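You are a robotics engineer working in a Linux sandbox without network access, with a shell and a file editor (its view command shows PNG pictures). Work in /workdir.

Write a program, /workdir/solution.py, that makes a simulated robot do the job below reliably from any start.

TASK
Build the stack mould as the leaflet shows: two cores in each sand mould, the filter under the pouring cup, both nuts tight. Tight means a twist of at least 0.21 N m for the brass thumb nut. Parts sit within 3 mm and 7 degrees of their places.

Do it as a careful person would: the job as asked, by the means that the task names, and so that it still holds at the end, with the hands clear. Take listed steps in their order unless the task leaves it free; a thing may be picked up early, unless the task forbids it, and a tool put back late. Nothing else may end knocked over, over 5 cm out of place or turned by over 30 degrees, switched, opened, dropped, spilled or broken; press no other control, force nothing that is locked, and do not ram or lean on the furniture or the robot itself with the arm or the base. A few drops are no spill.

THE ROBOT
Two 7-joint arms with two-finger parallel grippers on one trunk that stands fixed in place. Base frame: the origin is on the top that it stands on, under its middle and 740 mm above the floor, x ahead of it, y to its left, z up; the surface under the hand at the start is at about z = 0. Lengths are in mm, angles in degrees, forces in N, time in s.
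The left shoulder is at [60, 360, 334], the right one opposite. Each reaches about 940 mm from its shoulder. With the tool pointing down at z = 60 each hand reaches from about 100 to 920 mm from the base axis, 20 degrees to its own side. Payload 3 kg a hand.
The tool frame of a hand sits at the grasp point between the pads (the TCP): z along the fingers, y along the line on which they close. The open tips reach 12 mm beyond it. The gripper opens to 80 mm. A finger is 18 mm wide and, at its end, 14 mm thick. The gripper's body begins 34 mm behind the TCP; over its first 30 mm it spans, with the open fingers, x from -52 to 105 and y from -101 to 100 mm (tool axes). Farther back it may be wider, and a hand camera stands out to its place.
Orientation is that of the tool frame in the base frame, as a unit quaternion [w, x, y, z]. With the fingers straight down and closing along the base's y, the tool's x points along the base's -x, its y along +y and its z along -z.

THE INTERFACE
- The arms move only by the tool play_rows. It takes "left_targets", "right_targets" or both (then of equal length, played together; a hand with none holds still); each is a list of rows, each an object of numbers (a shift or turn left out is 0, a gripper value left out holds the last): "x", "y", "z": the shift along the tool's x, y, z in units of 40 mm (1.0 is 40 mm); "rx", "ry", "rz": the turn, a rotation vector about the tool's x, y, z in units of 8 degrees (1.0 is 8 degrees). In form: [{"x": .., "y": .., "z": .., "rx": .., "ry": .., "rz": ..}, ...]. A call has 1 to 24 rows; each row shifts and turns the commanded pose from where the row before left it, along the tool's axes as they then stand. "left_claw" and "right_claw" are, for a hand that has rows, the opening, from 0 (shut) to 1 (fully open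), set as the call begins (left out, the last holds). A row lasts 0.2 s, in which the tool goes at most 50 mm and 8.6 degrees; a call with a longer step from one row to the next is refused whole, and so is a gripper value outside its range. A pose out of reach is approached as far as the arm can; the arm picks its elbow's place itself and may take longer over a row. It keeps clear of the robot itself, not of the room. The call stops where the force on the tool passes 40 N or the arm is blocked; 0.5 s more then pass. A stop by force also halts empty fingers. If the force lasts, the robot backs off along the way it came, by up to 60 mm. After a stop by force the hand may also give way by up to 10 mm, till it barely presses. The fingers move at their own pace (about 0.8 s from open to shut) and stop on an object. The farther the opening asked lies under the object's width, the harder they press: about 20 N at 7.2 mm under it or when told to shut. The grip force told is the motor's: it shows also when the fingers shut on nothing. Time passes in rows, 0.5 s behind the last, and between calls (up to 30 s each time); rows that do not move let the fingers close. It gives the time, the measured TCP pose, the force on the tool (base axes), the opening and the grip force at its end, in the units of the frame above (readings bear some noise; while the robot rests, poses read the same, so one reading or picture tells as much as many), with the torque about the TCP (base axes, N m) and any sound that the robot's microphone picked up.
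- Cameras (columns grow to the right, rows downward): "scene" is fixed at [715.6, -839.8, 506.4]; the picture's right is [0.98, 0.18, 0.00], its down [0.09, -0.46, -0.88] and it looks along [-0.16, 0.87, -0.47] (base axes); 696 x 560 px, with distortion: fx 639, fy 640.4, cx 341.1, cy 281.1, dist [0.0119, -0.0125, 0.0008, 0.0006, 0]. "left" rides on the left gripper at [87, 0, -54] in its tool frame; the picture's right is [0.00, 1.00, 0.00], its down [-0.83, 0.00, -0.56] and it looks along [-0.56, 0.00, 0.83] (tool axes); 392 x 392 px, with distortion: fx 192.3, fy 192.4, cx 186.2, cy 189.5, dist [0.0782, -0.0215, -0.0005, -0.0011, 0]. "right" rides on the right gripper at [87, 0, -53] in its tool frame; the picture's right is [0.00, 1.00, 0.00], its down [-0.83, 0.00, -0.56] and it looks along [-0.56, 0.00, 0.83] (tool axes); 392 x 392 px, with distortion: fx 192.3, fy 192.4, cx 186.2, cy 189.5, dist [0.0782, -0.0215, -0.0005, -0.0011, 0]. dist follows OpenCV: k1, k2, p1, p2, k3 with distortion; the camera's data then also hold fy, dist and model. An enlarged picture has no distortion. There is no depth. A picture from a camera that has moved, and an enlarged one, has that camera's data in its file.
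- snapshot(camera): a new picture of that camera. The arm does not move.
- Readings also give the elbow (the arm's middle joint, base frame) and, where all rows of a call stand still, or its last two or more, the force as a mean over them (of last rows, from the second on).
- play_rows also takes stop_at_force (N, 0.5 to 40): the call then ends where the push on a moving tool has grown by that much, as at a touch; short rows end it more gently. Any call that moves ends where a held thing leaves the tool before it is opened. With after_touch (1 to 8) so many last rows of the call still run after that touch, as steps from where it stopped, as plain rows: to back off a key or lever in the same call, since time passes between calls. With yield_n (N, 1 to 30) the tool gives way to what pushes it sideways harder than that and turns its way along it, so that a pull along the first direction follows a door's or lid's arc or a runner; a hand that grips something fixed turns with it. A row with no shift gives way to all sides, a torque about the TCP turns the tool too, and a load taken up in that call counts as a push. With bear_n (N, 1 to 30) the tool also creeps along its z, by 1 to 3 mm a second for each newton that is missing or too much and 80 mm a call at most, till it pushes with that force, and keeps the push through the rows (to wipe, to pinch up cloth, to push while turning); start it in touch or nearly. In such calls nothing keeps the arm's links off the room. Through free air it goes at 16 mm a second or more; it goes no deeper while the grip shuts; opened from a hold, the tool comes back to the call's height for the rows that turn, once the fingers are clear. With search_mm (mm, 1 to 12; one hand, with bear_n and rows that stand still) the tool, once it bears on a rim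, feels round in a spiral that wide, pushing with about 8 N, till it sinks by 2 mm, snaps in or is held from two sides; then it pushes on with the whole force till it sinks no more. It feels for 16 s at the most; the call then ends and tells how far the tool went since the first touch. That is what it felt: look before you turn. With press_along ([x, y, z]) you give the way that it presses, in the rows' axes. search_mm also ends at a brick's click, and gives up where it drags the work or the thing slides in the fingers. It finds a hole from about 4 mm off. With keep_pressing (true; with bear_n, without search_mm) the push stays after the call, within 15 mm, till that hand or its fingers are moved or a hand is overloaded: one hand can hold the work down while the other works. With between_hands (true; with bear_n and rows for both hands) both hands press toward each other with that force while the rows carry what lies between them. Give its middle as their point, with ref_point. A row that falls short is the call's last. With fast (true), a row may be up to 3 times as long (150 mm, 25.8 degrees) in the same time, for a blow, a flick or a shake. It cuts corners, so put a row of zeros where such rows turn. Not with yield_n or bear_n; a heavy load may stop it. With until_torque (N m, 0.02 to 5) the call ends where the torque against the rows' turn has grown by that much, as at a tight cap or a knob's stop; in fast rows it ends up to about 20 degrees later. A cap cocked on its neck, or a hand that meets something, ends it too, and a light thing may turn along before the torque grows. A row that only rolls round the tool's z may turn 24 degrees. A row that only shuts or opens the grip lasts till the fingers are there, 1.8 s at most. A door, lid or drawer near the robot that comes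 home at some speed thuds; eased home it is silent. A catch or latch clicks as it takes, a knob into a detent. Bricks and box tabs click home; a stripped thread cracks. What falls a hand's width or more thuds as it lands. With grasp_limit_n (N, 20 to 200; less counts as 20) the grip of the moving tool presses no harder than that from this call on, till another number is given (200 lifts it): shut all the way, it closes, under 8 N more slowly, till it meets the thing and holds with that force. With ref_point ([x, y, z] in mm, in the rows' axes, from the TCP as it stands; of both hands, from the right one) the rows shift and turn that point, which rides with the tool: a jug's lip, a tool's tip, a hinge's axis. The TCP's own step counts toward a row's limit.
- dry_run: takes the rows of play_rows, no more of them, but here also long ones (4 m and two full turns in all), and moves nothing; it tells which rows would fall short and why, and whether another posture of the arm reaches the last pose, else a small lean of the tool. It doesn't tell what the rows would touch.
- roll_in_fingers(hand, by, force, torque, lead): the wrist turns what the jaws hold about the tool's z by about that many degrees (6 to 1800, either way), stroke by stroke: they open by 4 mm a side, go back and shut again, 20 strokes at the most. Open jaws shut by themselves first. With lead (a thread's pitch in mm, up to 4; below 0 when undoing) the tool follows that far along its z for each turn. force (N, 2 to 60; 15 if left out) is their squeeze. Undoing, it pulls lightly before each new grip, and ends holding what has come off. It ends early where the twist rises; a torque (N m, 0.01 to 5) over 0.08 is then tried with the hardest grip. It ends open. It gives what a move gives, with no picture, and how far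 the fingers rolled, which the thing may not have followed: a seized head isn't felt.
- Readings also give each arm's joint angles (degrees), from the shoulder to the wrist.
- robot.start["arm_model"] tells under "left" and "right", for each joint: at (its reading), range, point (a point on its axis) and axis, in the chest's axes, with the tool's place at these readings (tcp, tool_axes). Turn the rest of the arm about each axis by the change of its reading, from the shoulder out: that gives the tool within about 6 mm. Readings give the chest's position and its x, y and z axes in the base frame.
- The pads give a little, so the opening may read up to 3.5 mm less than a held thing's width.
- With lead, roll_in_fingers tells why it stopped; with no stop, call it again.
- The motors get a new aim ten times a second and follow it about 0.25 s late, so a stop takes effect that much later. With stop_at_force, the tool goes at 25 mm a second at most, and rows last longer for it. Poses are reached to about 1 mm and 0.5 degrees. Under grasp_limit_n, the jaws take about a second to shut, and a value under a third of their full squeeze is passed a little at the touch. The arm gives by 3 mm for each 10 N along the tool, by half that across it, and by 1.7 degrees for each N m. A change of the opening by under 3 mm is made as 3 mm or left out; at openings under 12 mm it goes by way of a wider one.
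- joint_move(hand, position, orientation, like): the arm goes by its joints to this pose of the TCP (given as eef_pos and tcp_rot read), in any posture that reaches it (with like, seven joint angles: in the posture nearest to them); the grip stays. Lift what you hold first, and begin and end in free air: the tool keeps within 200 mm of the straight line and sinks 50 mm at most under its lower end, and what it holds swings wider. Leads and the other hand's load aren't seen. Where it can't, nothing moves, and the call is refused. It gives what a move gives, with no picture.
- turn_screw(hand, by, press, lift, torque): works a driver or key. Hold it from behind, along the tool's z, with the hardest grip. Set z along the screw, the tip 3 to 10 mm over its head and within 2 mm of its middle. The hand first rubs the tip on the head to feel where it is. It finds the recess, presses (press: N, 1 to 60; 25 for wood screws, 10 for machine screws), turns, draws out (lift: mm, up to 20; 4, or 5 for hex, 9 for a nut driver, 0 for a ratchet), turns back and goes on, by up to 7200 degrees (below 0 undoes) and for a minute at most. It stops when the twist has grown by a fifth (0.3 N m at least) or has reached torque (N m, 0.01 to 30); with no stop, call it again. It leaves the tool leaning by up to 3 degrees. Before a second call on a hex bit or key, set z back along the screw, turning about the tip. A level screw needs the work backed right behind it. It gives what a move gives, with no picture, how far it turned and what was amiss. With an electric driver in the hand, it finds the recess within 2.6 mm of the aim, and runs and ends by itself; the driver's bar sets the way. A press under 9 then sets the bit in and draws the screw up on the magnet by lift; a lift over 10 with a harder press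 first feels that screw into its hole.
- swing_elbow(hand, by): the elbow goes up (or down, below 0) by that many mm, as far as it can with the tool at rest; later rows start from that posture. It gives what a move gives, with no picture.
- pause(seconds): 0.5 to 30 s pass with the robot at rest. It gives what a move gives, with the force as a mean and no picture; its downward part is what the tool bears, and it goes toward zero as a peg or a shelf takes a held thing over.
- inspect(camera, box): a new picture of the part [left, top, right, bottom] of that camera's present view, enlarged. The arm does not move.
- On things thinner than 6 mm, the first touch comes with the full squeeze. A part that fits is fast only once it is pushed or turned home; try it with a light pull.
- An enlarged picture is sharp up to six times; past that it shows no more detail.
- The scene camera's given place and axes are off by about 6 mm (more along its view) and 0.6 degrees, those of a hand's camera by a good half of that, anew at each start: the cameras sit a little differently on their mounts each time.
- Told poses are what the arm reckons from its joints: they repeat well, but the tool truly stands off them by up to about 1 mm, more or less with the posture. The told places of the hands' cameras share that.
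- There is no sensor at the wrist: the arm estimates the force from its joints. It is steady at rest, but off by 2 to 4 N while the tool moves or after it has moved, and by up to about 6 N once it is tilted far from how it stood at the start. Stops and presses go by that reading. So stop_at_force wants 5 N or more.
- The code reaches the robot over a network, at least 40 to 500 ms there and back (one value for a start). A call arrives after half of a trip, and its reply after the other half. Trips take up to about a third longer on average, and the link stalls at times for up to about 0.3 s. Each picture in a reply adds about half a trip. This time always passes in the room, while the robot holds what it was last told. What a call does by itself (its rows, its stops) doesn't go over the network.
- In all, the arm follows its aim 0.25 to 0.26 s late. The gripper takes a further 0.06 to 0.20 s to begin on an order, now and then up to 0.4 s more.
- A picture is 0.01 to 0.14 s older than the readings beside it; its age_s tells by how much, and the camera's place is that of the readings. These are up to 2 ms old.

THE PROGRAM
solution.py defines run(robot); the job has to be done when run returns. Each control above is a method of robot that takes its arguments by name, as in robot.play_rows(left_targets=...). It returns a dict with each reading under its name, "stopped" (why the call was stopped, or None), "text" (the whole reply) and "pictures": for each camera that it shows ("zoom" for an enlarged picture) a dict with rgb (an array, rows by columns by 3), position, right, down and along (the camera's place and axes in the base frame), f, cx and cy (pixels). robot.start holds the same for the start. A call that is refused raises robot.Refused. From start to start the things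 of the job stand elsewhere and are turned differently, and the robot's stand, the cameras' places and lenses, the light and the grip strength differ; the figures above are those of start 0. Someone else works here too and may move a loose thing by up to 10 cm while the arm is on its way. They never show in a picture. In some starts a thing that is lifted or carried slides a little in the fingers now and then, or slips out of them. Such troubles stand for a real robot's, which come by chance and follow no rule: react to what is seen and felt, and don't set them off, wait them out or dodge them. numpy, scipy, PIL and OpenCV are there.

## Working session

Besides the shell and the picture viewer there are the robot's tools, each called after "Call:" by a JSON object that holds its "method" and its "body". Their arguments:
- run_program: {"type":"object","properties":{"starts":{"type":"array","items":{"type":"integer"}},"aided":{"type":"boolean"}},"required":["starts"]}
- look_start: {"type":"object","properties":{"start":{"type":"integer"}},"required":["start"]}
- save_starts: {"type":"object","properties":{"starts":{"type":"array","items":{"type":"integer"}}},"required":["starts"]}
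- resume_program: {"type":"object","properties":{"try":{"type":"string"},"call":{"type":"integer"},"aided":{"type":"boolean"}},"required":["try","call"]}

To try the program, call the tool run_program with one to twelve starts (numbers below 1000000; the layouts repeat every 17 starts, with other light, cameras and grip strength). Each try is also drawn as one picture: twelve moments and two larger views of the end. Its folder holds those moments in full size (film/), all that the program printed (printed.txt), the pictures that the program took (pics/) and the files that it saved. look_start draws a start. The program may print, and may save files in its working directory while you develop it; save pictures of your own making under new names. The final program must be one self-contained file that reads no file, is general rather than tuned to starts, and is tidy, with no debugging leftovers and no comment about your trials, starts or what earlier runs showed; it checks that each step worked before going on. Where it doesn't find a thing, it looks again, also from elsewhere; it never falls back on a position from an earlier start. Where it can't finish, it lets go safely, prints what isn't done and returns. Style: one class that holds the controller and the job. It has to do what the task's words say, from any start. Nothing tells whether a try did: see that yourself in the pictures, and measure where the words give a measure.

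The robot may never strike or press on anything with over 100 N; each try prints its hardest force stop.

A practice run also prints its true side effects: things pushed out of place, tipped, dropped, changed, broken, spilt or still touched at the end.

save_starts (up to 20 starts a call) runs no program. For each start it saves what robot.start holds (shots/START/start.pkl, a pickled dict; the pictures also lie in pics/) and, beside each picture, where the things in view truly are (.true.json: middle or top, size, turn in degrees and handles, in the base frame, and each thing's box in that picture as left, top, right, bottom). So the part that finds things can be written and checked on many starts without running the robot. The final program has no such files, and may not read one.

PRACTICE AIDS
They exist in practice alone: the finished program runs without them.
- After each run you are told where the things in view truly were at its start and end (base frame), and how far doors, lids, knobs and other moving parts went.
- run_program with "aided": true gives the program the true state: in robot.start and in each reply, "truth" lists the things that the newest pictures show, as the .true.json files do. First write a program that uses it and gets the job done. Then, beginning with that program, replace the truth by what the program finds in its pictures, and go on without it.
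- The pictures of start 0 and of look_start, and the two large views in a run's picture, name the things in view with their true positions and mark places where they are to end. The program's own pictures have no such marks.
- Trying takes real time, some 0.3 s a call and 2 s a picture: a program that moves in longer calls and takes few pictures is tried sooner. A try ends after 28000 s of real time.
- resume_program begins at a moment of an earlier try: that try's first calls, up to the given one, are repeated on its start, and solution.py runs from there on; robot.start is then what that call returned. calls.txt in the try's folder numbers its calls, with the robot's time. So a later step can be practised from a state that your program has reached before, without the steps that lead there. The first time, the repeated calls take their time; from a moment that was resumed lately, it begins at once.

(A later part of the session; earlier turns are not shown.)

View /tmp/m.png

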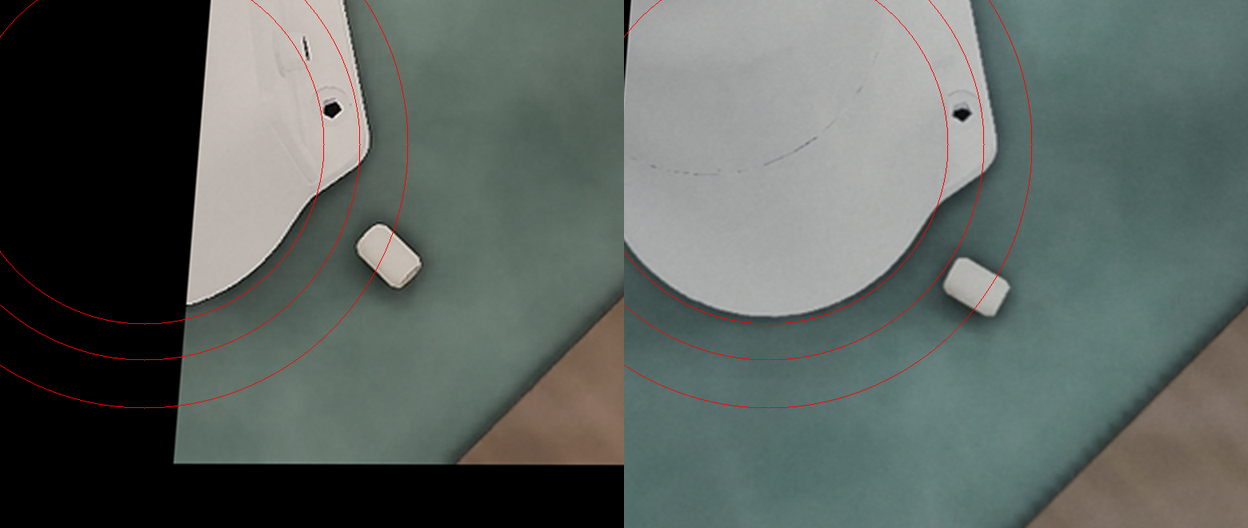

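```bash
cd /workdir && ls && ls dev && wc -l src/* && cat src/e_plan.py
```

```text
dev
lay.py
m1.png
m2.png
pics
runs
shots
solution.py
src
start0
base.py
e1.py
e10.py
e2.py
e3.py
e4.py
e5.py
e6.py
e7.py
e8.py
e9.py
ed.py
held.py
log.sh
mk.py
mont.py
par.sh
q.sh
seg.sh
show.py
showlog.py
src_030
src_031
src_035
src_037
src_039
src_040
src_043
state.py
t_arm.py
t_bench.py
t_c113.py
t_cal.py
t_cal2.py
t_cal3.py
t_drop.py
t_drop2.py
t_dry.py
t_dry2.py
t_filt.py
t_filt2.py
t_flip.py
t_foot.py
t_ground.py
t_haul.py
t_holder.py
t_lab.py
t_ledge.py
t_maps.py
t_near.py
t_plan.py
t_roll.py
t_slips.py
t_survey.py
trailer.py
util.py
vis.py
x1.py
x2.py
x3.py
x35.py
x38.py
x4.py
x40.py
x44.py
x45.py
x46.py
x5.py
x6.py
x7.py
   17 src/a_head.py
  203 src/b_shapes.py
   93 src/c_vision.py
  329 src/d_survey.py
  335 src/e_plan.py
  800 src/f_job.py
 1777 total


# -------------------------------------------------------------------------------------------- planning

SIDE = {'right': -1, 'left': 1}
SHOULDER = {hand: np.array([60, 360 * side, 334]) for hand, side in SIDE.items()}
UPPER_ARM, FOREARM, WRIST_BACK, WRIST_OFFSET, NEAREST = 327, 393, 207, 88, 215
# The points of a hand that jut out most, and how far they have to keep from the upright through each shoulder.
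JUTS, FOOT = np.array([(95, 0, -55), (-52, 0, -50), (0, 100, -40), (0, -100, -40)]), 109
BOWL = 62 * np.array([axes[:, 2] for axes in axis_turns() if axes[2, 2] < 0.01])
DOWN = frame(axes=np.diag([-1.0, 1, -1]))
MARGINS, HAUL_LIFT, PUSH_GAP = (1, 3, 5, 7, 11, 17), 25, 10

# How each kind is held: the width between the pads, their opening round it, and the squeeze. For long parts also
# where the wall of a hollow can be pinched, and how thick it is. For round parts how far down the finger tips may
# go in its place, the height of its waist, and how far it may lean and still settle upright.
GRIPS = {
    'mould': Record(width=58, opening=68, squeeze=200, hollow=37, wall=12.4),
    'cover': Record(width=56, opening=70, squeeze=200, hollow=0, wall=15.4),
    'plate': Record(width=56, opening=70, squeeze=200, hollow=0, wall=7.5),
    'core': Record(width=16, opening=28, squeeze=20, floor=15.5, waist=16, lean=20),
    'filter': Record(width=30, opening=43, squeeze=20, floor=8, waist=11, lean=35),
    'collar': Record(width=22, opening=34, squeeze=20, floor=2, waist=8, lean=35),
    'nut': Record(width=29, opening=42, squeeze=20, floor=3, waist=11, lean=30),
    'cup': Record(width=56, opening=70, squeeze=20, floor=38, waist=46, lean=15),
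}


@lru_cache
def hand_points(opening):
    """Points on the faces of the fingers and on those of the rest of the hand, in the tool frame."""
    solid, fingers, body = hand_shape(opening, True), [], []
    for box in solid.boxes:
        group, step = (fingers, 4) if box[5] > -30 else (body, 8)
        group += product(*[np.linspace(a, b, int((b - a) / step) + 2) for a, b in box.reshape(3, 2)])
    (_, z0, z1, radius, _), = solid.cones
    body += [(radius * np.cos(a), radius * np.sin(a), z) for a in np.radians(range(0, 360, 10)) for z in np.arange(z1, z0, -12)]
    return [np.float32(points[distance(solid, points) > -0.5]) for points in (np.array(fingers), np.array(body))]


def skin(kind):
    """Points all over a part, in its own frame."""
    hull = np.vstack(SHAPES[kind].hulls)
    return np.float32(list(product(*[np.linspace(a, b, int((b - a) / 15) + 2) for a, b in zip(hull.min(axis=0), hull.max(axis=0))])))


def yaw_of(hand, poses):
    """The tool's turn about the vertical, and how far that is from the middle of the wrist's range."""
    neutral = heading((poses[..., :3, 3] - SHOULDER[hand]).T) - 45 * SIDE[hand]
    twist = (heading(poses[..., :3, 1].T) - 90 - neutral + 180) % 360 - 180
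    return neutral + twist, twist


def arm_joints(hand, poses, swivel=0):
    """For tool poses, with the elbow up or swivelled from there: the elbow, the wrist, and the way from the tool's axis to the wrist."""
    along, shoulder, swivel = poses[:, :3, 2], SHOULDER[hand], np.radians(swivel)
    back, elbow = poses[:, :3, 3] - WRIST_BACK * along, shoulder + (0, 0, 200)
    wrist = back
    for _ in range(3):
        offset = unit(np.cross(along, np.cross(elbow - wrist, along)))
        wrist = back + WRIST_OFFSET * offset
        span, way = norm(wrist - shoulder, axis=1, keepdims=True), unit(wrist - shoulder)
        foot = np.clip((span ** 2 + UPPER_ARM ** 2 - FOREARM ** 2) / (2 * span), -UPPER_ARM, UPPER_ARM)
        up = unit((0, 0, 1) - way * way[:, 2:])
        elbow = shoulder + foot * way + np.sqrt(UPPER_ARM ** 2 - foot ** 2) * (np.cos(swivel) * up + np.sin(swivel) * np.cross(way, up))
    return elbow, wrist, offset


def forearm(hand, poses, swivel):
    """Points on the underside of the forearm, which bulges inward at the wrist, as the elbow swivels either way."""
    balls = []
    for angle in (-swivel, 0, swivel):
        elbow, wrist, offset = arm_joints(hand, poses, angle)
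        upward, inward = unit(elbow - wrist), -SIDE[hand] * np.cross(poses[:, :3, 2], offset)
        balls += [wrist - 25 * offset] + [wrist + a * upward + b * inward for a, b in ((0, 80), (70, 70), (140, 40), (210, 0))]
    return np.float32(np.concatenate([ball[:, None] + BOWL for ball in balls], axis=1))


def strain(hand, poses):
    """How hard each tool pose is for the arm (inf: too hard)."""
    elbow, wrist, offset = arm_joints(hand, poses)
    along, out = poses[:, :3, 2], wrist - SHOULDER[hand]
    roll = np.degrees(np.arctan2(-(offset * poses[:, :3, 1]).sum(axis=1), (offset * poses[:, :3, 0]).sum(axis=1)))
    twist = np.maximum(np.abs(yaw_of(hand, poses)[1]), np.abs((180 - roll + 45 * SIDE[hand]) % 360 - 180))
    askew = np.degrees(np.arccos(np.clip((np.cross(along, offset) * unit(np.cross(elbow - wrist, out))).sum(axis=1), -1, 1)))
    span, across = norm(out, axis=1), np.maximum(-poses[:, 1, 3] * SIDE[hand], 0)
    near = np.minimum(norm(out[:, :2], axis=1), norm(wrist[:, :2], axis=1) + 60)
    juts = np.einsum('nij,kj->nki', poses[:, :2, :3], JUTS) + poses[:, None, :2, 3]
    aloof = np.min([norm(juts - shoulder[:2], axis=2) for shoulder in SHOULDER.values()], axis=(0, 2))
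    strains = (twist / 140) ** 4 + (askew / 60) ** 2 + np.exp((span - 705) / 12) + np.exp((255 - near) / 25) + (across / 120) ** 2
    return np.where((twist > 150) | (askew > 85) | (span > 714) | (near < NEAREST) | (across > 300) | (aloof < FOOT), np.inf, strains)


def clear_of_robot():
    """Map of the places that lie far enough from the trunk and the shoulders for a hand to get there."""
    cells = np.moveaxis(np.indices(MAP_SIZE), 0, 2) + MAP_CORNER
    return np.all([norm(cells - place[:2] + (40, 0), axis=2) > 122 for place in (np.zeros(2), *SHOULDER.values())], axis=0)


def widened(heights):
    """A map of heights, widened by each of the MARGINS."""
    maps = [heights]
    for radius in np.diff([0, *MARGINS]):
        maps.append(cv2.dilate(maps[-1], disc(int(radius))))
    return maps[1:]


def lack(heights, poses, points):
    """How far each pose has to rise for its points to be over a map of heights."""
    points = points @ np.float32(poses[:, :3, :3].transpose(0, 2, 1)) + np.float32(poses[:, None, :3, 3])
    return (height_at(heights, points) - points[..., 2]).max(axis=1)


def lift_needed(hand, poses, opening, room, level, swivel=12):
    """How far each tool pose has to rise to keep the margin of a level; the fingers may come nearer."""
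    (fingers, body), arm = hand_points(opening), forearm(hand, poses, swivel)
    rest = np.maximum(lack(room[level], poses, body), (height_at(room[max(level, 3)], arm) - arm[..., 2]).max(axis=1))
    return np.maximum(rest + MARGINS[level], lack(room[max(level - 1, 0)], poses, fingers) + 0.5)


def cost(hand, poses, opening, room):
    """How bad each tool pose is, by the arm's strain, the hand's slant and the room round it; inf rules it out."""
    slant, roll = np.degrees(np.arccos(np.clip(-poses[:, 2, 2], -1, 1))), np.abs(poses[:, 2, 1])
    costs = np.where((slant < 60) & (roll < 0.35), strain(hand, poses) + (slant / 45) ** 2 + (roll / 0.2) ** 2, np.inf)
    live, margins = np.flatnonzero(np.isfinite(costs)), np.full(len(poses), 1e-9)
    for level in range(1, len(MARGINS)):
        if len(live):
            live = live[lift_needed(hand, poses[live], opening, room, level) <= 0]
            margins[live] = MARGINS[level]
    return np.where(margins > 1, costs + 12 / margins, np.inf)


def between(hand, start, goal, step, swing=8.0):
    """Tool poses from start to goal, at most step mm and swing degrees apart, turning the way the wrist allows."""
    yaws = [yaw_of(hand, pose)[0] for pose in (start, goal)]
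    first, last = [(spin(-yaw) @ pose)[:3, :3] for yaw, pose in zip(yaws, (start, goal))]
    tip, shift = Rotation.from_matrix(last @ first.T).as_rotvec(), goal[:3, 3] - start[:3, 3]
    count = 1 + int(max(norm(shift) / step, norm(np.degrees(tip) + [0, 0, yaws[1] - yaws[0]]) / swing))
    return [frame(start[:3, 3] + k * shift, spin(np.interp(k, (0, 1), yaws))[:3, :3] @ turn(k * tip) @ first)
            for k in np.arange(1, count + 1) / count]


def rows_through(poses):
    """The rows of play_rows that lead from the first pose through the others."""
    steps = [inv(a) @ b for a, b in zip(poses, poses[1:])]
    return [dict(zip(('x', 'y', 'z', 'rx', 'ry', 'rz'),
                     map(float, [*s[:3, 3] / 40, *np.degrees(Rotation.from_matrix(s[:3, :3]).as_rotvec()) / 8]))) for s in steps]


def pinch(height, tilt):
    """The tool's pose in a part's frame, when the pads meet it at this height and lean by tilt."""
    return frame((0, 0, height)) @ pitch(tilt) @ DOWN @ frame((0, 0, -5))


def pinch_down_to(floor, tilt):
    """The same, when the finger tips reach down to this height."""
    return pinch(floor + 7 * np.cos(np.radians(tilt)) + 9 * abs(np.sin(np.radians(tilt))), tilt)


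def placing_grips(kind, floor=0):
    """Tool poses in a part's frame with which it can be put in its place, the finger tips over a floor, each with its own cost."""
    if kind == 'mould':
        return [(frame((-8, 1.8 * side, 29.5)) @ rolled(-12 * side) @ DOWN, 0) for side in (-1, 1)]
    if kind in LONG:
        height, offsets, least = (20, (0, 20, -20), 0) if kind == 'cover' else (13.5, (0, 25, -25, 50, -50, 62, -62), -15)
        return [(frame((x, 0, height + 0.12 * abs(tilt))) @ pitch(tilt) @ DOWN, abs(x) / 40 + abs(tilt) / 30)
                for x, tilt in product(offsets, (-15, 0, 10, 20, 30)) if tilt >= least]
    tilts = [0] if kind == 'nut' else [-24, -16, -8, 0, 7, 14, 21, 28, 36, 45]
    return [(pinch_down_to(max(GRIPS[kind].floor, floor), tilt), 0) for tilt in tilts]


def turned(pose, grip, kind):
    """The tool poses that a grip gives on a part, one for each way that the part can be turned and look the same."""
    return np.array([pose @ spin(yaw) @ grip for yaw in range(0, 360, 180 if kind in LONG else 6)])


def either_end(thing):
    """A part's pose and, if it may go either way up, the same pose reversed."""
    reverse = thing.pose @ frame((0, 0, HEIGHT[thing.kind])) @ pitch(180)
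    return [thing.pose, reverse] if thing.kind in SYMMETRIC else [thing.pose]


def shunned(poses, tried):
    """Extra cost of tool poses for being like ones that were tried in vain."""
    return sum(3 * np.exp(-norm((poses - pose)[:, :3] * (2, 2, 2, 0.04), axis=(1, 2)) ** 2) for pose in tried)


def direct_plans(hand, thing, goal, room, goal_room, tried):
    """Ways to take a part straight to the goal, each with the part's pose and the tool's poses there and at the goal."""
    hold, floor = GRIPS[thing.kind], height_at(goal_room[0], carry(goal, (0, 24, 0))) - goal[2, 3] + 0.6
    for pose, (grip, extra) in product(either_end(thing), placing_grips(thing.kind, floor)):
        picks, places = turned(pose, grip, thing.kind), turned(goal, grip, thing.kind)
        costs = (cost(hand, picks, hold.opening, room) + shunned(picks, tried))[:, None] + extra
        if np.isfinite(costs).any():
            costs = costs + cost(hand, places, hold.opening, goal_room) + shunned(places, tried)
            costs += np.abs(yaw_of(hand, picks)[0][:, None] - yaw_of(hand, places)[0]) / 250
            for i, j in zip(*np.unravel_index(np.argsort(costs, axis=None)[:2], costs.shape)):
                if np.isfinite(costs[i, j]):
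                    yield Record(cost=costs[i, j], hand=hand, pose=pose, pick=picks[i], place=places[j], final=True,
                                 width=hold.width, opening=hold.opening)


def gripping_cost(hand, kind, poses, room):
    """For each pose of a long part, the cost of the best grip with which it can be put in its place."""
    return np.min([cost(hand, poses @ spin(yaw) @ grip, GRIPS[kind].opening, room) + extra
                   for (grip, extra), yaw in product(placing_grips(kind), (0, 180))], axis=0)


def blocked(thing, motions, heights):
    """Which motions would take a part farther into a map of heights than it seems to be already."""
    body = skin(thing.kind) * np.float32((0.97, 0.9, 1))
    return lack(heights, motions @ thing.pose, body) > np.clip(lack(heights, thing.pose[None], body)[0], 0, 40) + 3


def dragging_plans(hand, thing, picks, width, paths, later, room, tried):
    """For each pick, the best of several paths (of motions in the base frame) to take a part along; of width 0, it is pushed."""
    opening = width + 12 if width else 1
    for pick in picks[np.isfinite(cost(hand, picks, opening, room))] if len(paths) else ():
        costs = cost(hand, np.r_[[pick], np.vstack(paths) @ pick], opening, room)
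        costs = costs[0] + shunned(pick[None], tried) + costs[1:].reshape(len(paths), -1).max(axis=1) + later
        if np.isfinite(costs.min()):
            path = paths[costs.argmin()]
            yield Record(cost=costs.min(), hand=hand, pose=thing.pose, pick=pick, place=path[-1] @ pick, path=path,
                         final=False, width=width, opening=opening)


def sliding_plans(hand, thing, room, tried):
    """Ways to draw a long part, pinched by the wall of a hollow, to where there is room to grip it."""
    kind, hold = thing.kind, GRIPS[thing.kind]
    ways = np.array(list(product(range(-60, 61, 30), range(-60, 61, 10), [0]))) @ thing.pose[:3, :3].T * (1, 1, 0)
    free = ~np.any([blocked(thing, np.array([frame(k * way) for way in ways]), room[0]) for k in (0.33, 0.67, 1)], axis=0)
    borne = height_at(room[0], middle(thing) + 1.3 * ways) >= height_at(room[0], middle(thing))
    ways = ways[free & borne & (norm(ways, axis=1) > 1)]
    paths = np.reshape([frame(way + (0, 0, 1)) for way in ways], (-1, 1, 4, 4))
    later = gripping_cost(hand, kind, paths[:, 0] @ thing.pose, room) + norm(ways, axis=1) / 30
    picks = [turned(thing.pose, frame((x, side * (28 - hold.wall / 2), HEIGHT[kind] + 8)) @ pitch(tilt) @ DOWN, kind)
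             for x, side, tilt in product({-hold.hollow, hold.hollow}, (-1, 1), (0, 12))]
    yield from dragging_plans(hand, thing, np.vstack(picks), hold.wall, paths, later, room, tried)


def hauling_plans(hand, thing, room, past, tried):
    """Ways to lift one end of a long part, pull it along and swing it round the other end, to where there is room to grip it."""
    kind, obstacles = thing.kind, room[0] * (room[0] > BOARD_TOP)
    for end in (-1, 1):
        heel, ahead = carry(thing.pose, (-85 * end, 0, 0)), unit(end * thing.pose[:3, 0] * (1, 1, 0))
        tip_up = frame(heel, turn(np.cross(ahead, (0, 0, HAUL_LIFT / 160)))) @ frame(-heel)
        paths, later = [], []
        for pull, swing in product((0, 40, 80, 120), range(-75, 76, 15)):
            path = np.array([frame(heel + a * pull * ahead) @ spin(b * swing) @ frame(-heel)
                             for a, b in ((0, 0), (0.5, 0), (1, 0), (1, 0.33), (1, 0.67), (1, 1))])
            rest = frame((*carry(path[-1], middle(thing))[:2], 0)) @ spin(heading(ahead) + swing)
            if not blocked(thing, path @ tip_up, obstacles).any() and height_at(past, carry(rest, skin(kind))).max() < 0:
                paths.append(raised(path, HAUL_LIFT))
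                rest = raised(rest, lack(room[0], rest[None], skin(kind))[0])
                later.append(gripping_cost(hand, kind, rest[None], room)[0] + pull / 30 + abs(swing) / 15 + rest[2, 3] / 10)
        level = frame(middle(thing), turned_to(thing.pose, np.cross(thing.pose[:3, 0], np.cross((0, 0, 1), thing.pose[:3, 0]))))
        picks = [pose @ frame((end * x, 0, -HEIGHT[kind] / 2)) @ spin(yaw) @ pinch_down_to(floor, tilt)
                 for pose, x, floor, yaw, tilt in product((level, frame(middle(thing), thing.pose[:3, :3])), (66, 78, 87),
                                                          (1.5, HEIGHT[kind] / 3), (0, 180), (-15, 0, 15, 30, 45))]
        yield from dragging_plans(hand, thing, np.array(picks), 56, np.array(paths), np.array(later), room, tried)


def pushing_plans(hand, thing, room, past, tried):
    """Ways to push a part with the shut fingers, away from all that is tall; a long one by the middle of a side."""
    kind, centre, lengths = thing.kind, middle(thing), np.arange(20, 121, 20)
    clearance = np.minimum(cv2.distanceTransform(np.uint8(room[0] < 45), cv2.DIST_L2, 3), 130)
    for bearing in heading(thing.pose[:3, 0]) + np.arange(0, 360, 90 if kind in LONG else 15):
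        ahead = spin(bearing)[:3, 0]
        motions = np.array([frame(length * ahead) for length in lengths])
        ends = centre + motions[:, :3, 3]
        free = ~np.logical_or.accumulate(blocked(thing, motions, room[0]) | (height_at(past, ends + 60 * ahead) > -20))
        later = 50 - height_at(clearance, ends) / 6 - lengths / 40
        if kind in LONG:
            later = np.minimum(later, gripping_cost(hand, kind, motions @ thing.pose, room) + 10 + lengths / 30)
        paths = np.array([[frame(share * (length + PUSH_GAP) * ahead) for share in (0.25, 0.5, 0.75, 1)] for length in lengths])
        spot = centre - (((centre - corners(thing)) @ ahead).max() + PUSH_GAP + 14) * ahead
        picks = np.array([frame(spot) @ spin(bearing + yaw) @ pinch_down_to(0, tilt)
                          for yaw, tilt in product(range(0, 360, 90), (-22, -11, 0, 15, 30, 45))])
        drops = np.minimum(-lack(room[1], picks, hand_points(1)[0]) - 2, 0.35 * HEIGHT[kind])
        picks[:, 2, 3] -= drops
        yield from dragging_plans(hand, thing, picks[drops > -4.5], 0, paths[free], later[free], room, tried)


def free_spots(hand, near, room, past):
    """Some flat, free places on the bench within easy reach, near a given one."""
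    low, high = cv2.erode(room[-1], np.ones((25, 25))), cv2.dilate(room[-1], np.ones((25, 25)))
    flat = (high == low) & (high <= BOARD_TOP) & (cv2.erode(room[0], np.ones((51, 51))) == high) & (past < -70)
    places = 40 * np.argwhere(flat[::40, ::40]) + MAP_CORNER
    out = norm(places - SHOULDER[hand][:2], axis=1)
    places = places[(out > 330) & (out < 680) & (places[:, 0] > 200) & (np.abs(places[:, 1] - SHOULDER[hand][1]) < 380)]
    places = places[np.argsort(norm(places - near[:2], axis=1))][:24:3]
    return np.c_[places, height_at(high, places)]


def resting_poses(hand, kind, grip, opening, places, room, tried):
    """The best tool pose to set down a round part held with a grip on one of the places, with its cost.

    The part is to settle upright; failing that, it is laid on its side, or else on its head, to be taken anew.
    """
    best, grip = (np.inf, None), spin(90 - heading(grip[:3, int(abs(grip[2, 1]) < 0.7)])) @ grip
    for tilt in [t for t in (0, 8, -8, 14, -14, 20, -20, 28, -28, 35, -35) if abs(t) <= GRIPS[kind].lean] + [90, -90, 105, -105, 180]:
        lying = raised(pitch(tilt), -underside(part(kind, pitch(tilt))))
        if (lying @ grip)[2, 2] < -0.55 and len(places):
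            lying = raised(lying, np.clip(lack(np.zeros(MAP_SIZE, np.uint8), (lying @ grip)[None], hand_points(0)[0])[0] + 1, 0, 3))
            poses = np.array([frame(place) @ spin(yaw) @ lying @ grip for place in places for yaw in range(0, 360, 30)])
            costs = cost(hand, poses, opening, room) + shunned(poses, tried) + min(2.5 * (tilt / GRIPS[kind].lean) ** 2, abs(tilt) / 6)
            best = min(best, (costs.min(), poses[costs.argmin()]), key=lambda option: option[0])
    return best


def staging_plans(hand, thing, room, past, tried, back=0):
    """Ways to move a round part that lies badly to a free place; one on its side may also be taken by its ends.

    With back, the hand stays so much farther off and takes it with the very tips of the fingers.
    """
    kind, hold, places = thing.kind, GRIPS[thing.kind], free_spots(hand, middle(thing), room, past)
    grips = [(pose, pinch(hold.waist, tilt) @ frame((x, 0, -back)), hold.width)
             for pose, x in product(either_end(thing), (0, -5, 5)) for tilt in range(-180, 180, 12 if x and not back else 4)]
    grips += [(thing.pose, spin(yaw) @ frame((0, 0, HEIGHT[kind] / 2)) @ rolled(side) @ frame((x, 0, -5 - back)), HEIGHT[kind])
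              for side, x, yaw in product((-90, 90), (-5, 0, 5), (0, 2, 4) if back else (0,))]
    for pose, grip, width in grips:
        picks, opening = turned(pose, grip, kind), hold.opening - hold.width + width
        picks = picks[(picks[:, 2, 2] < -0.5) & (np.abs(picks[:, 2, 1]) < 0.35)]
        if len(picks):
            fingers, body = hand_points(opening)
            lifts = np.clip(np.maximum(lack(room[2], picks, fingers) + 1.2, (lack(room[1], picks, body) + 3.1) * (back > 0)), 0, 6)
            picks[:, 2, 3] += lifts
            aside = abs((inv(grip) @ (0, 0, hold.waist, 1))[0])
            costs = cost(hand, picks, opening, room) + lifts / 8 + aside / 2.5 + shunned(picks, tried)
            if np.isfinite(costs.min()):
                pick = picks[costs.argmin()]
                extra, place = resting_poses(hand, kind, inv(pose) @ pick, opening, places, room, tried)
                if np.isfinite(extra):
                    yield Record(cost=costs.min() + extra, hand=hand, pose=pose, pick=pick, place=place, final=False,
                                 width=width, opening=opening)
```

```bash
cd /workdir && diff dev/src_043/e_plan.py src/e_plan.py; cat dev/t_foot.py; cat dev/ed.py; cat dev/mk.py
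```

```text
7a8,9
> # The points of a hand that jut out most, and how far they have to keep from the upright through each shoulder.
> JUTS, FOOT = np.array([(95, 0, -55), (-52, 0, -50), (0, 100, -40), (0, -100, -40)]), 109
85a88,89
>     juts = np.einsum('nij,kj->nki', poses[:, :2, :3], JUTS) + poses[:, None, :2, 3]
>     aloof = np.min([norm(juts - shoulder[:2], axis=2) for shoulder in SHOULDER.values()], axis=(0, 2))
87c91
<     return np.where((twist > 150) | (askew > 85) | (span > 714) | (near < NEAREST) | (across > 300), np.inf, strains)
---
>     return np.where((twist > 150) | (askew > 85) | (span > 714) | (near < NEAREST) | (across > 300) | (aloof < FOOT), np.inf, strains)
120c124
<     costs = np.where((slant < 56) & (roll < 0.35), strain(hand, poses) + (slant / 45) ** 2 + (roll / 0.2) ** 2, np.inf)
---
>     costs = np.where((slant < 60) & (roll < 0.35), strain(hand, poses) + (slant / 45) ** 2 + (roll / 0.2) ** 2, np.inf)
156,157c160,161
< def placing_grips(kind):
<     """Tool poses in a part's frame with which it can be put in its place, each with a cost of its own."""
---
> def placing_grips(kind, floor=0):
>     """Tool poses in a part's frame with which it can be put in its place, the finger tips over a floor, each with its own cost."""
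164c168,169
<     return [(pinch_down_to(GRIPS[kind].floor, tilt), 0) for tilt in ([0] if kind == 'nut' else [-24, -16, -8, 0, 7, 14, 21, 28, 36, 45])]
---
>     tilts = [0] if kind == 'nut' else [-24, -16, -8, 0, 7, 14, 21, 28, 36, 45]
>     return [(pinch_down_to(max(GRIPS[kind].floor, floor), tilt), 0) for tilt in tilts]
185,186c190,191
<     hold = GRIPS[thing.kind]
<     for pose, (grip, extra) in product(either_end(thing), placing_grips(thing.kind)):
---
>     hold, floor = GRIPS[thing.kind], height_at(goal_room[0], carry(goal, (0, 24, 0))) - goal[2, 3] + 0.6
>     for pose, (grip, extra) in product(either_end(thing), placing_grips(thing.kind, floor)):
306,307c311,315
< def staging_plans(hand, thing, room, past, tried):
<     """Ways to move a round part that lies badly to a free place; one on its side may also be taken by its ends."""
---
> def staging_plans(hand, thing, room, past, tried, back=0):
>     """Ways to move a round part that lies badly to a free place; one on its side may also be taken by its ends.
> 
>     With back, the hand stays so much farther off and takes it with the very tips of the fingers.
>     """
309,312c317,320
<     grips = [(pose, pinch(hold.waist, tilt) @ frame((x, 0, 0)), hold.width)
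<              for pose, x in product(either_end(thing), (0, -5, 5)) for tilt in range(-180, 180, 12 if x else 4)]
<     grips += [(thing.pose, frame((0, 0, HEIGHT[kind] / 2)) @ rolled(side) @ frame((x, 0, -5)), HEIGHT[kind])
<               for side, x in product((-90, 90), (-5, 0, 5))]
---
>     grips = [(pose, pinch(hold.waist, tilt) @ frame((x, 0, -back)), hold.width)
>              for pose, x in product(either_end(thing), (0, -5, 5)) for tilt in range(-180, 180, 12 if x and not back else 4)]
>     grips += [(thing.pose, spin(yaw) @ frame((0, 0, HEIGHT[kind] / 2)) @ rolled(side) @ frame((x, 0, -5 - back)), HEIGHT[kind])
>               for side, x, yaw in product((-90, 90), (-5, 0, 5), (0, 2, 4) if back else (0,))]
315c323
<         picks = picks[(picks[:, 2, 2] < -0.55) & (np.abs(picks[:, 2, 1]) < 0.35)]
---
>         picks = picks[(picks[:, 2, 2] < -0.5) & (np.abs(picks[:, 2, 1]) < 0.35)]
317c325,326
<             lifts = np.clip(lack(room[2], picks, hand_points(opening)[0]) + 1.2, 0, 6)
---
>             fingers, body = hand_points(opening)
>             lifts = np.clip(np.maximum(lack(room[2], picks, fingers) + 1.2, (lack(room[1], picks, body) + 3.1) * (back > 0)), 0, 6)
exec(open('/workdir/dev/state.py').read().split("if __name__")[0])
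np.set_printoptions(suppress=True,precision=1,linewidth=200)
def info(h,p): return f"{p[:3,3].round(1)} tw {yaw_of(h,p)[1]:.0f} tilt {np.degrees(np.arcsin(p[2,0])):.0f} roll {np.degrees(np.arcsin(p[2,1])):.0f}"
d=state('043_start150',406)
rest=[t for t in d.loose if t.kind!='core']
room=widened(draw_heights(d.bench,d.stack+rest))
for xy,yaw,tip in (((109,-256),-44,90),((121,-274),-30,90),((109,-256),45,90),((109,-256),10,90),((109,-256),0,0),((130,-245),-44,90),((148,-216),-44,90)):
    t=part('core',frame((*xy,8 if tip else 12))@spin(yaw)@pitch(tip)@frame((0,0,-12)))
    print(xy,yaw,tip,'r',norm(np.array(xy)-(60,-360)).round())
    for name,f in (('stage',lambda h:staging_plans(h,t,room,d.past,[])),('push',lambda h:pushing_plans(h,t,room,d.past,[])),('tips',lambda h:staging_plans(h,t,room,d.past,[],8))):
        t0=time.time(); P=sorted([p for h in SIDE for p in f(h)],key=lambda p:p.cost)
        print('  ',name,len(P),f'{time.time()-t0:.0f}s')
        for p in P[:3]: print('      ',p.hand,round(p.cost,1),p.width,info(p.hand,p.pick),'centre in tool',carry(inv(p.pick),middle(t)),'->',info(p.hand,p.place))
def sub(path, old, new):
    s=open(path).read(); assert s.count(old)==1,(path,old[:70],s.count(old))
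    open(path,'w').write(s.replace(old,new))
def between(path, a, b, new):
    s=open(path).read(); i=s.index(a); j=s.index(b,i) if b else len(s)
    open(path,'w').write(s[:i]+new+s[j:])
B,C,D,P,F=['/workdir/src/'+n for n in ('b_shapes.py','c_vision.py','d_survey.py','e_plan.py','f_job.py')]
"""mk.py [final] | [exp=file] [resume=RUNDIR:CALL]"""
import sys,glob,pickle,base64
a=dict(x.split('=',1) if '=' in x else (x,1) for x in sys.argv[1:])
s=''.join(open(f).read() for f in sorted(glob.glob('/workdir/src/[a-z]_*.py')))
if 'final' not in a:
    s+=open('/workdir/dev/trailer.py').read()
    if 'exp' in a: s+=open(a['exp']).read()
    if 'resume' in a:
        R=[]
        for item in a['resume'].split(','):
            d,n=item.split(':'); S=pickle.load(open(f'/workdir/runs/{d}/states.pkl','rb'))
            t=[float(l.split()[1]) for l in open(f'/workdir/runs/{d}/calls.txt') if l.split()[0]==n][0]
            R.append((t,int(n),base64.b64encode(S[int(n)][1])))
        s+=f"\nRESUME={R!r}\n"
open('/workdir/solution.py','w').write(s); compile(s,'solution.py','exec'); print(len(s.splitlines()),'lines')
```

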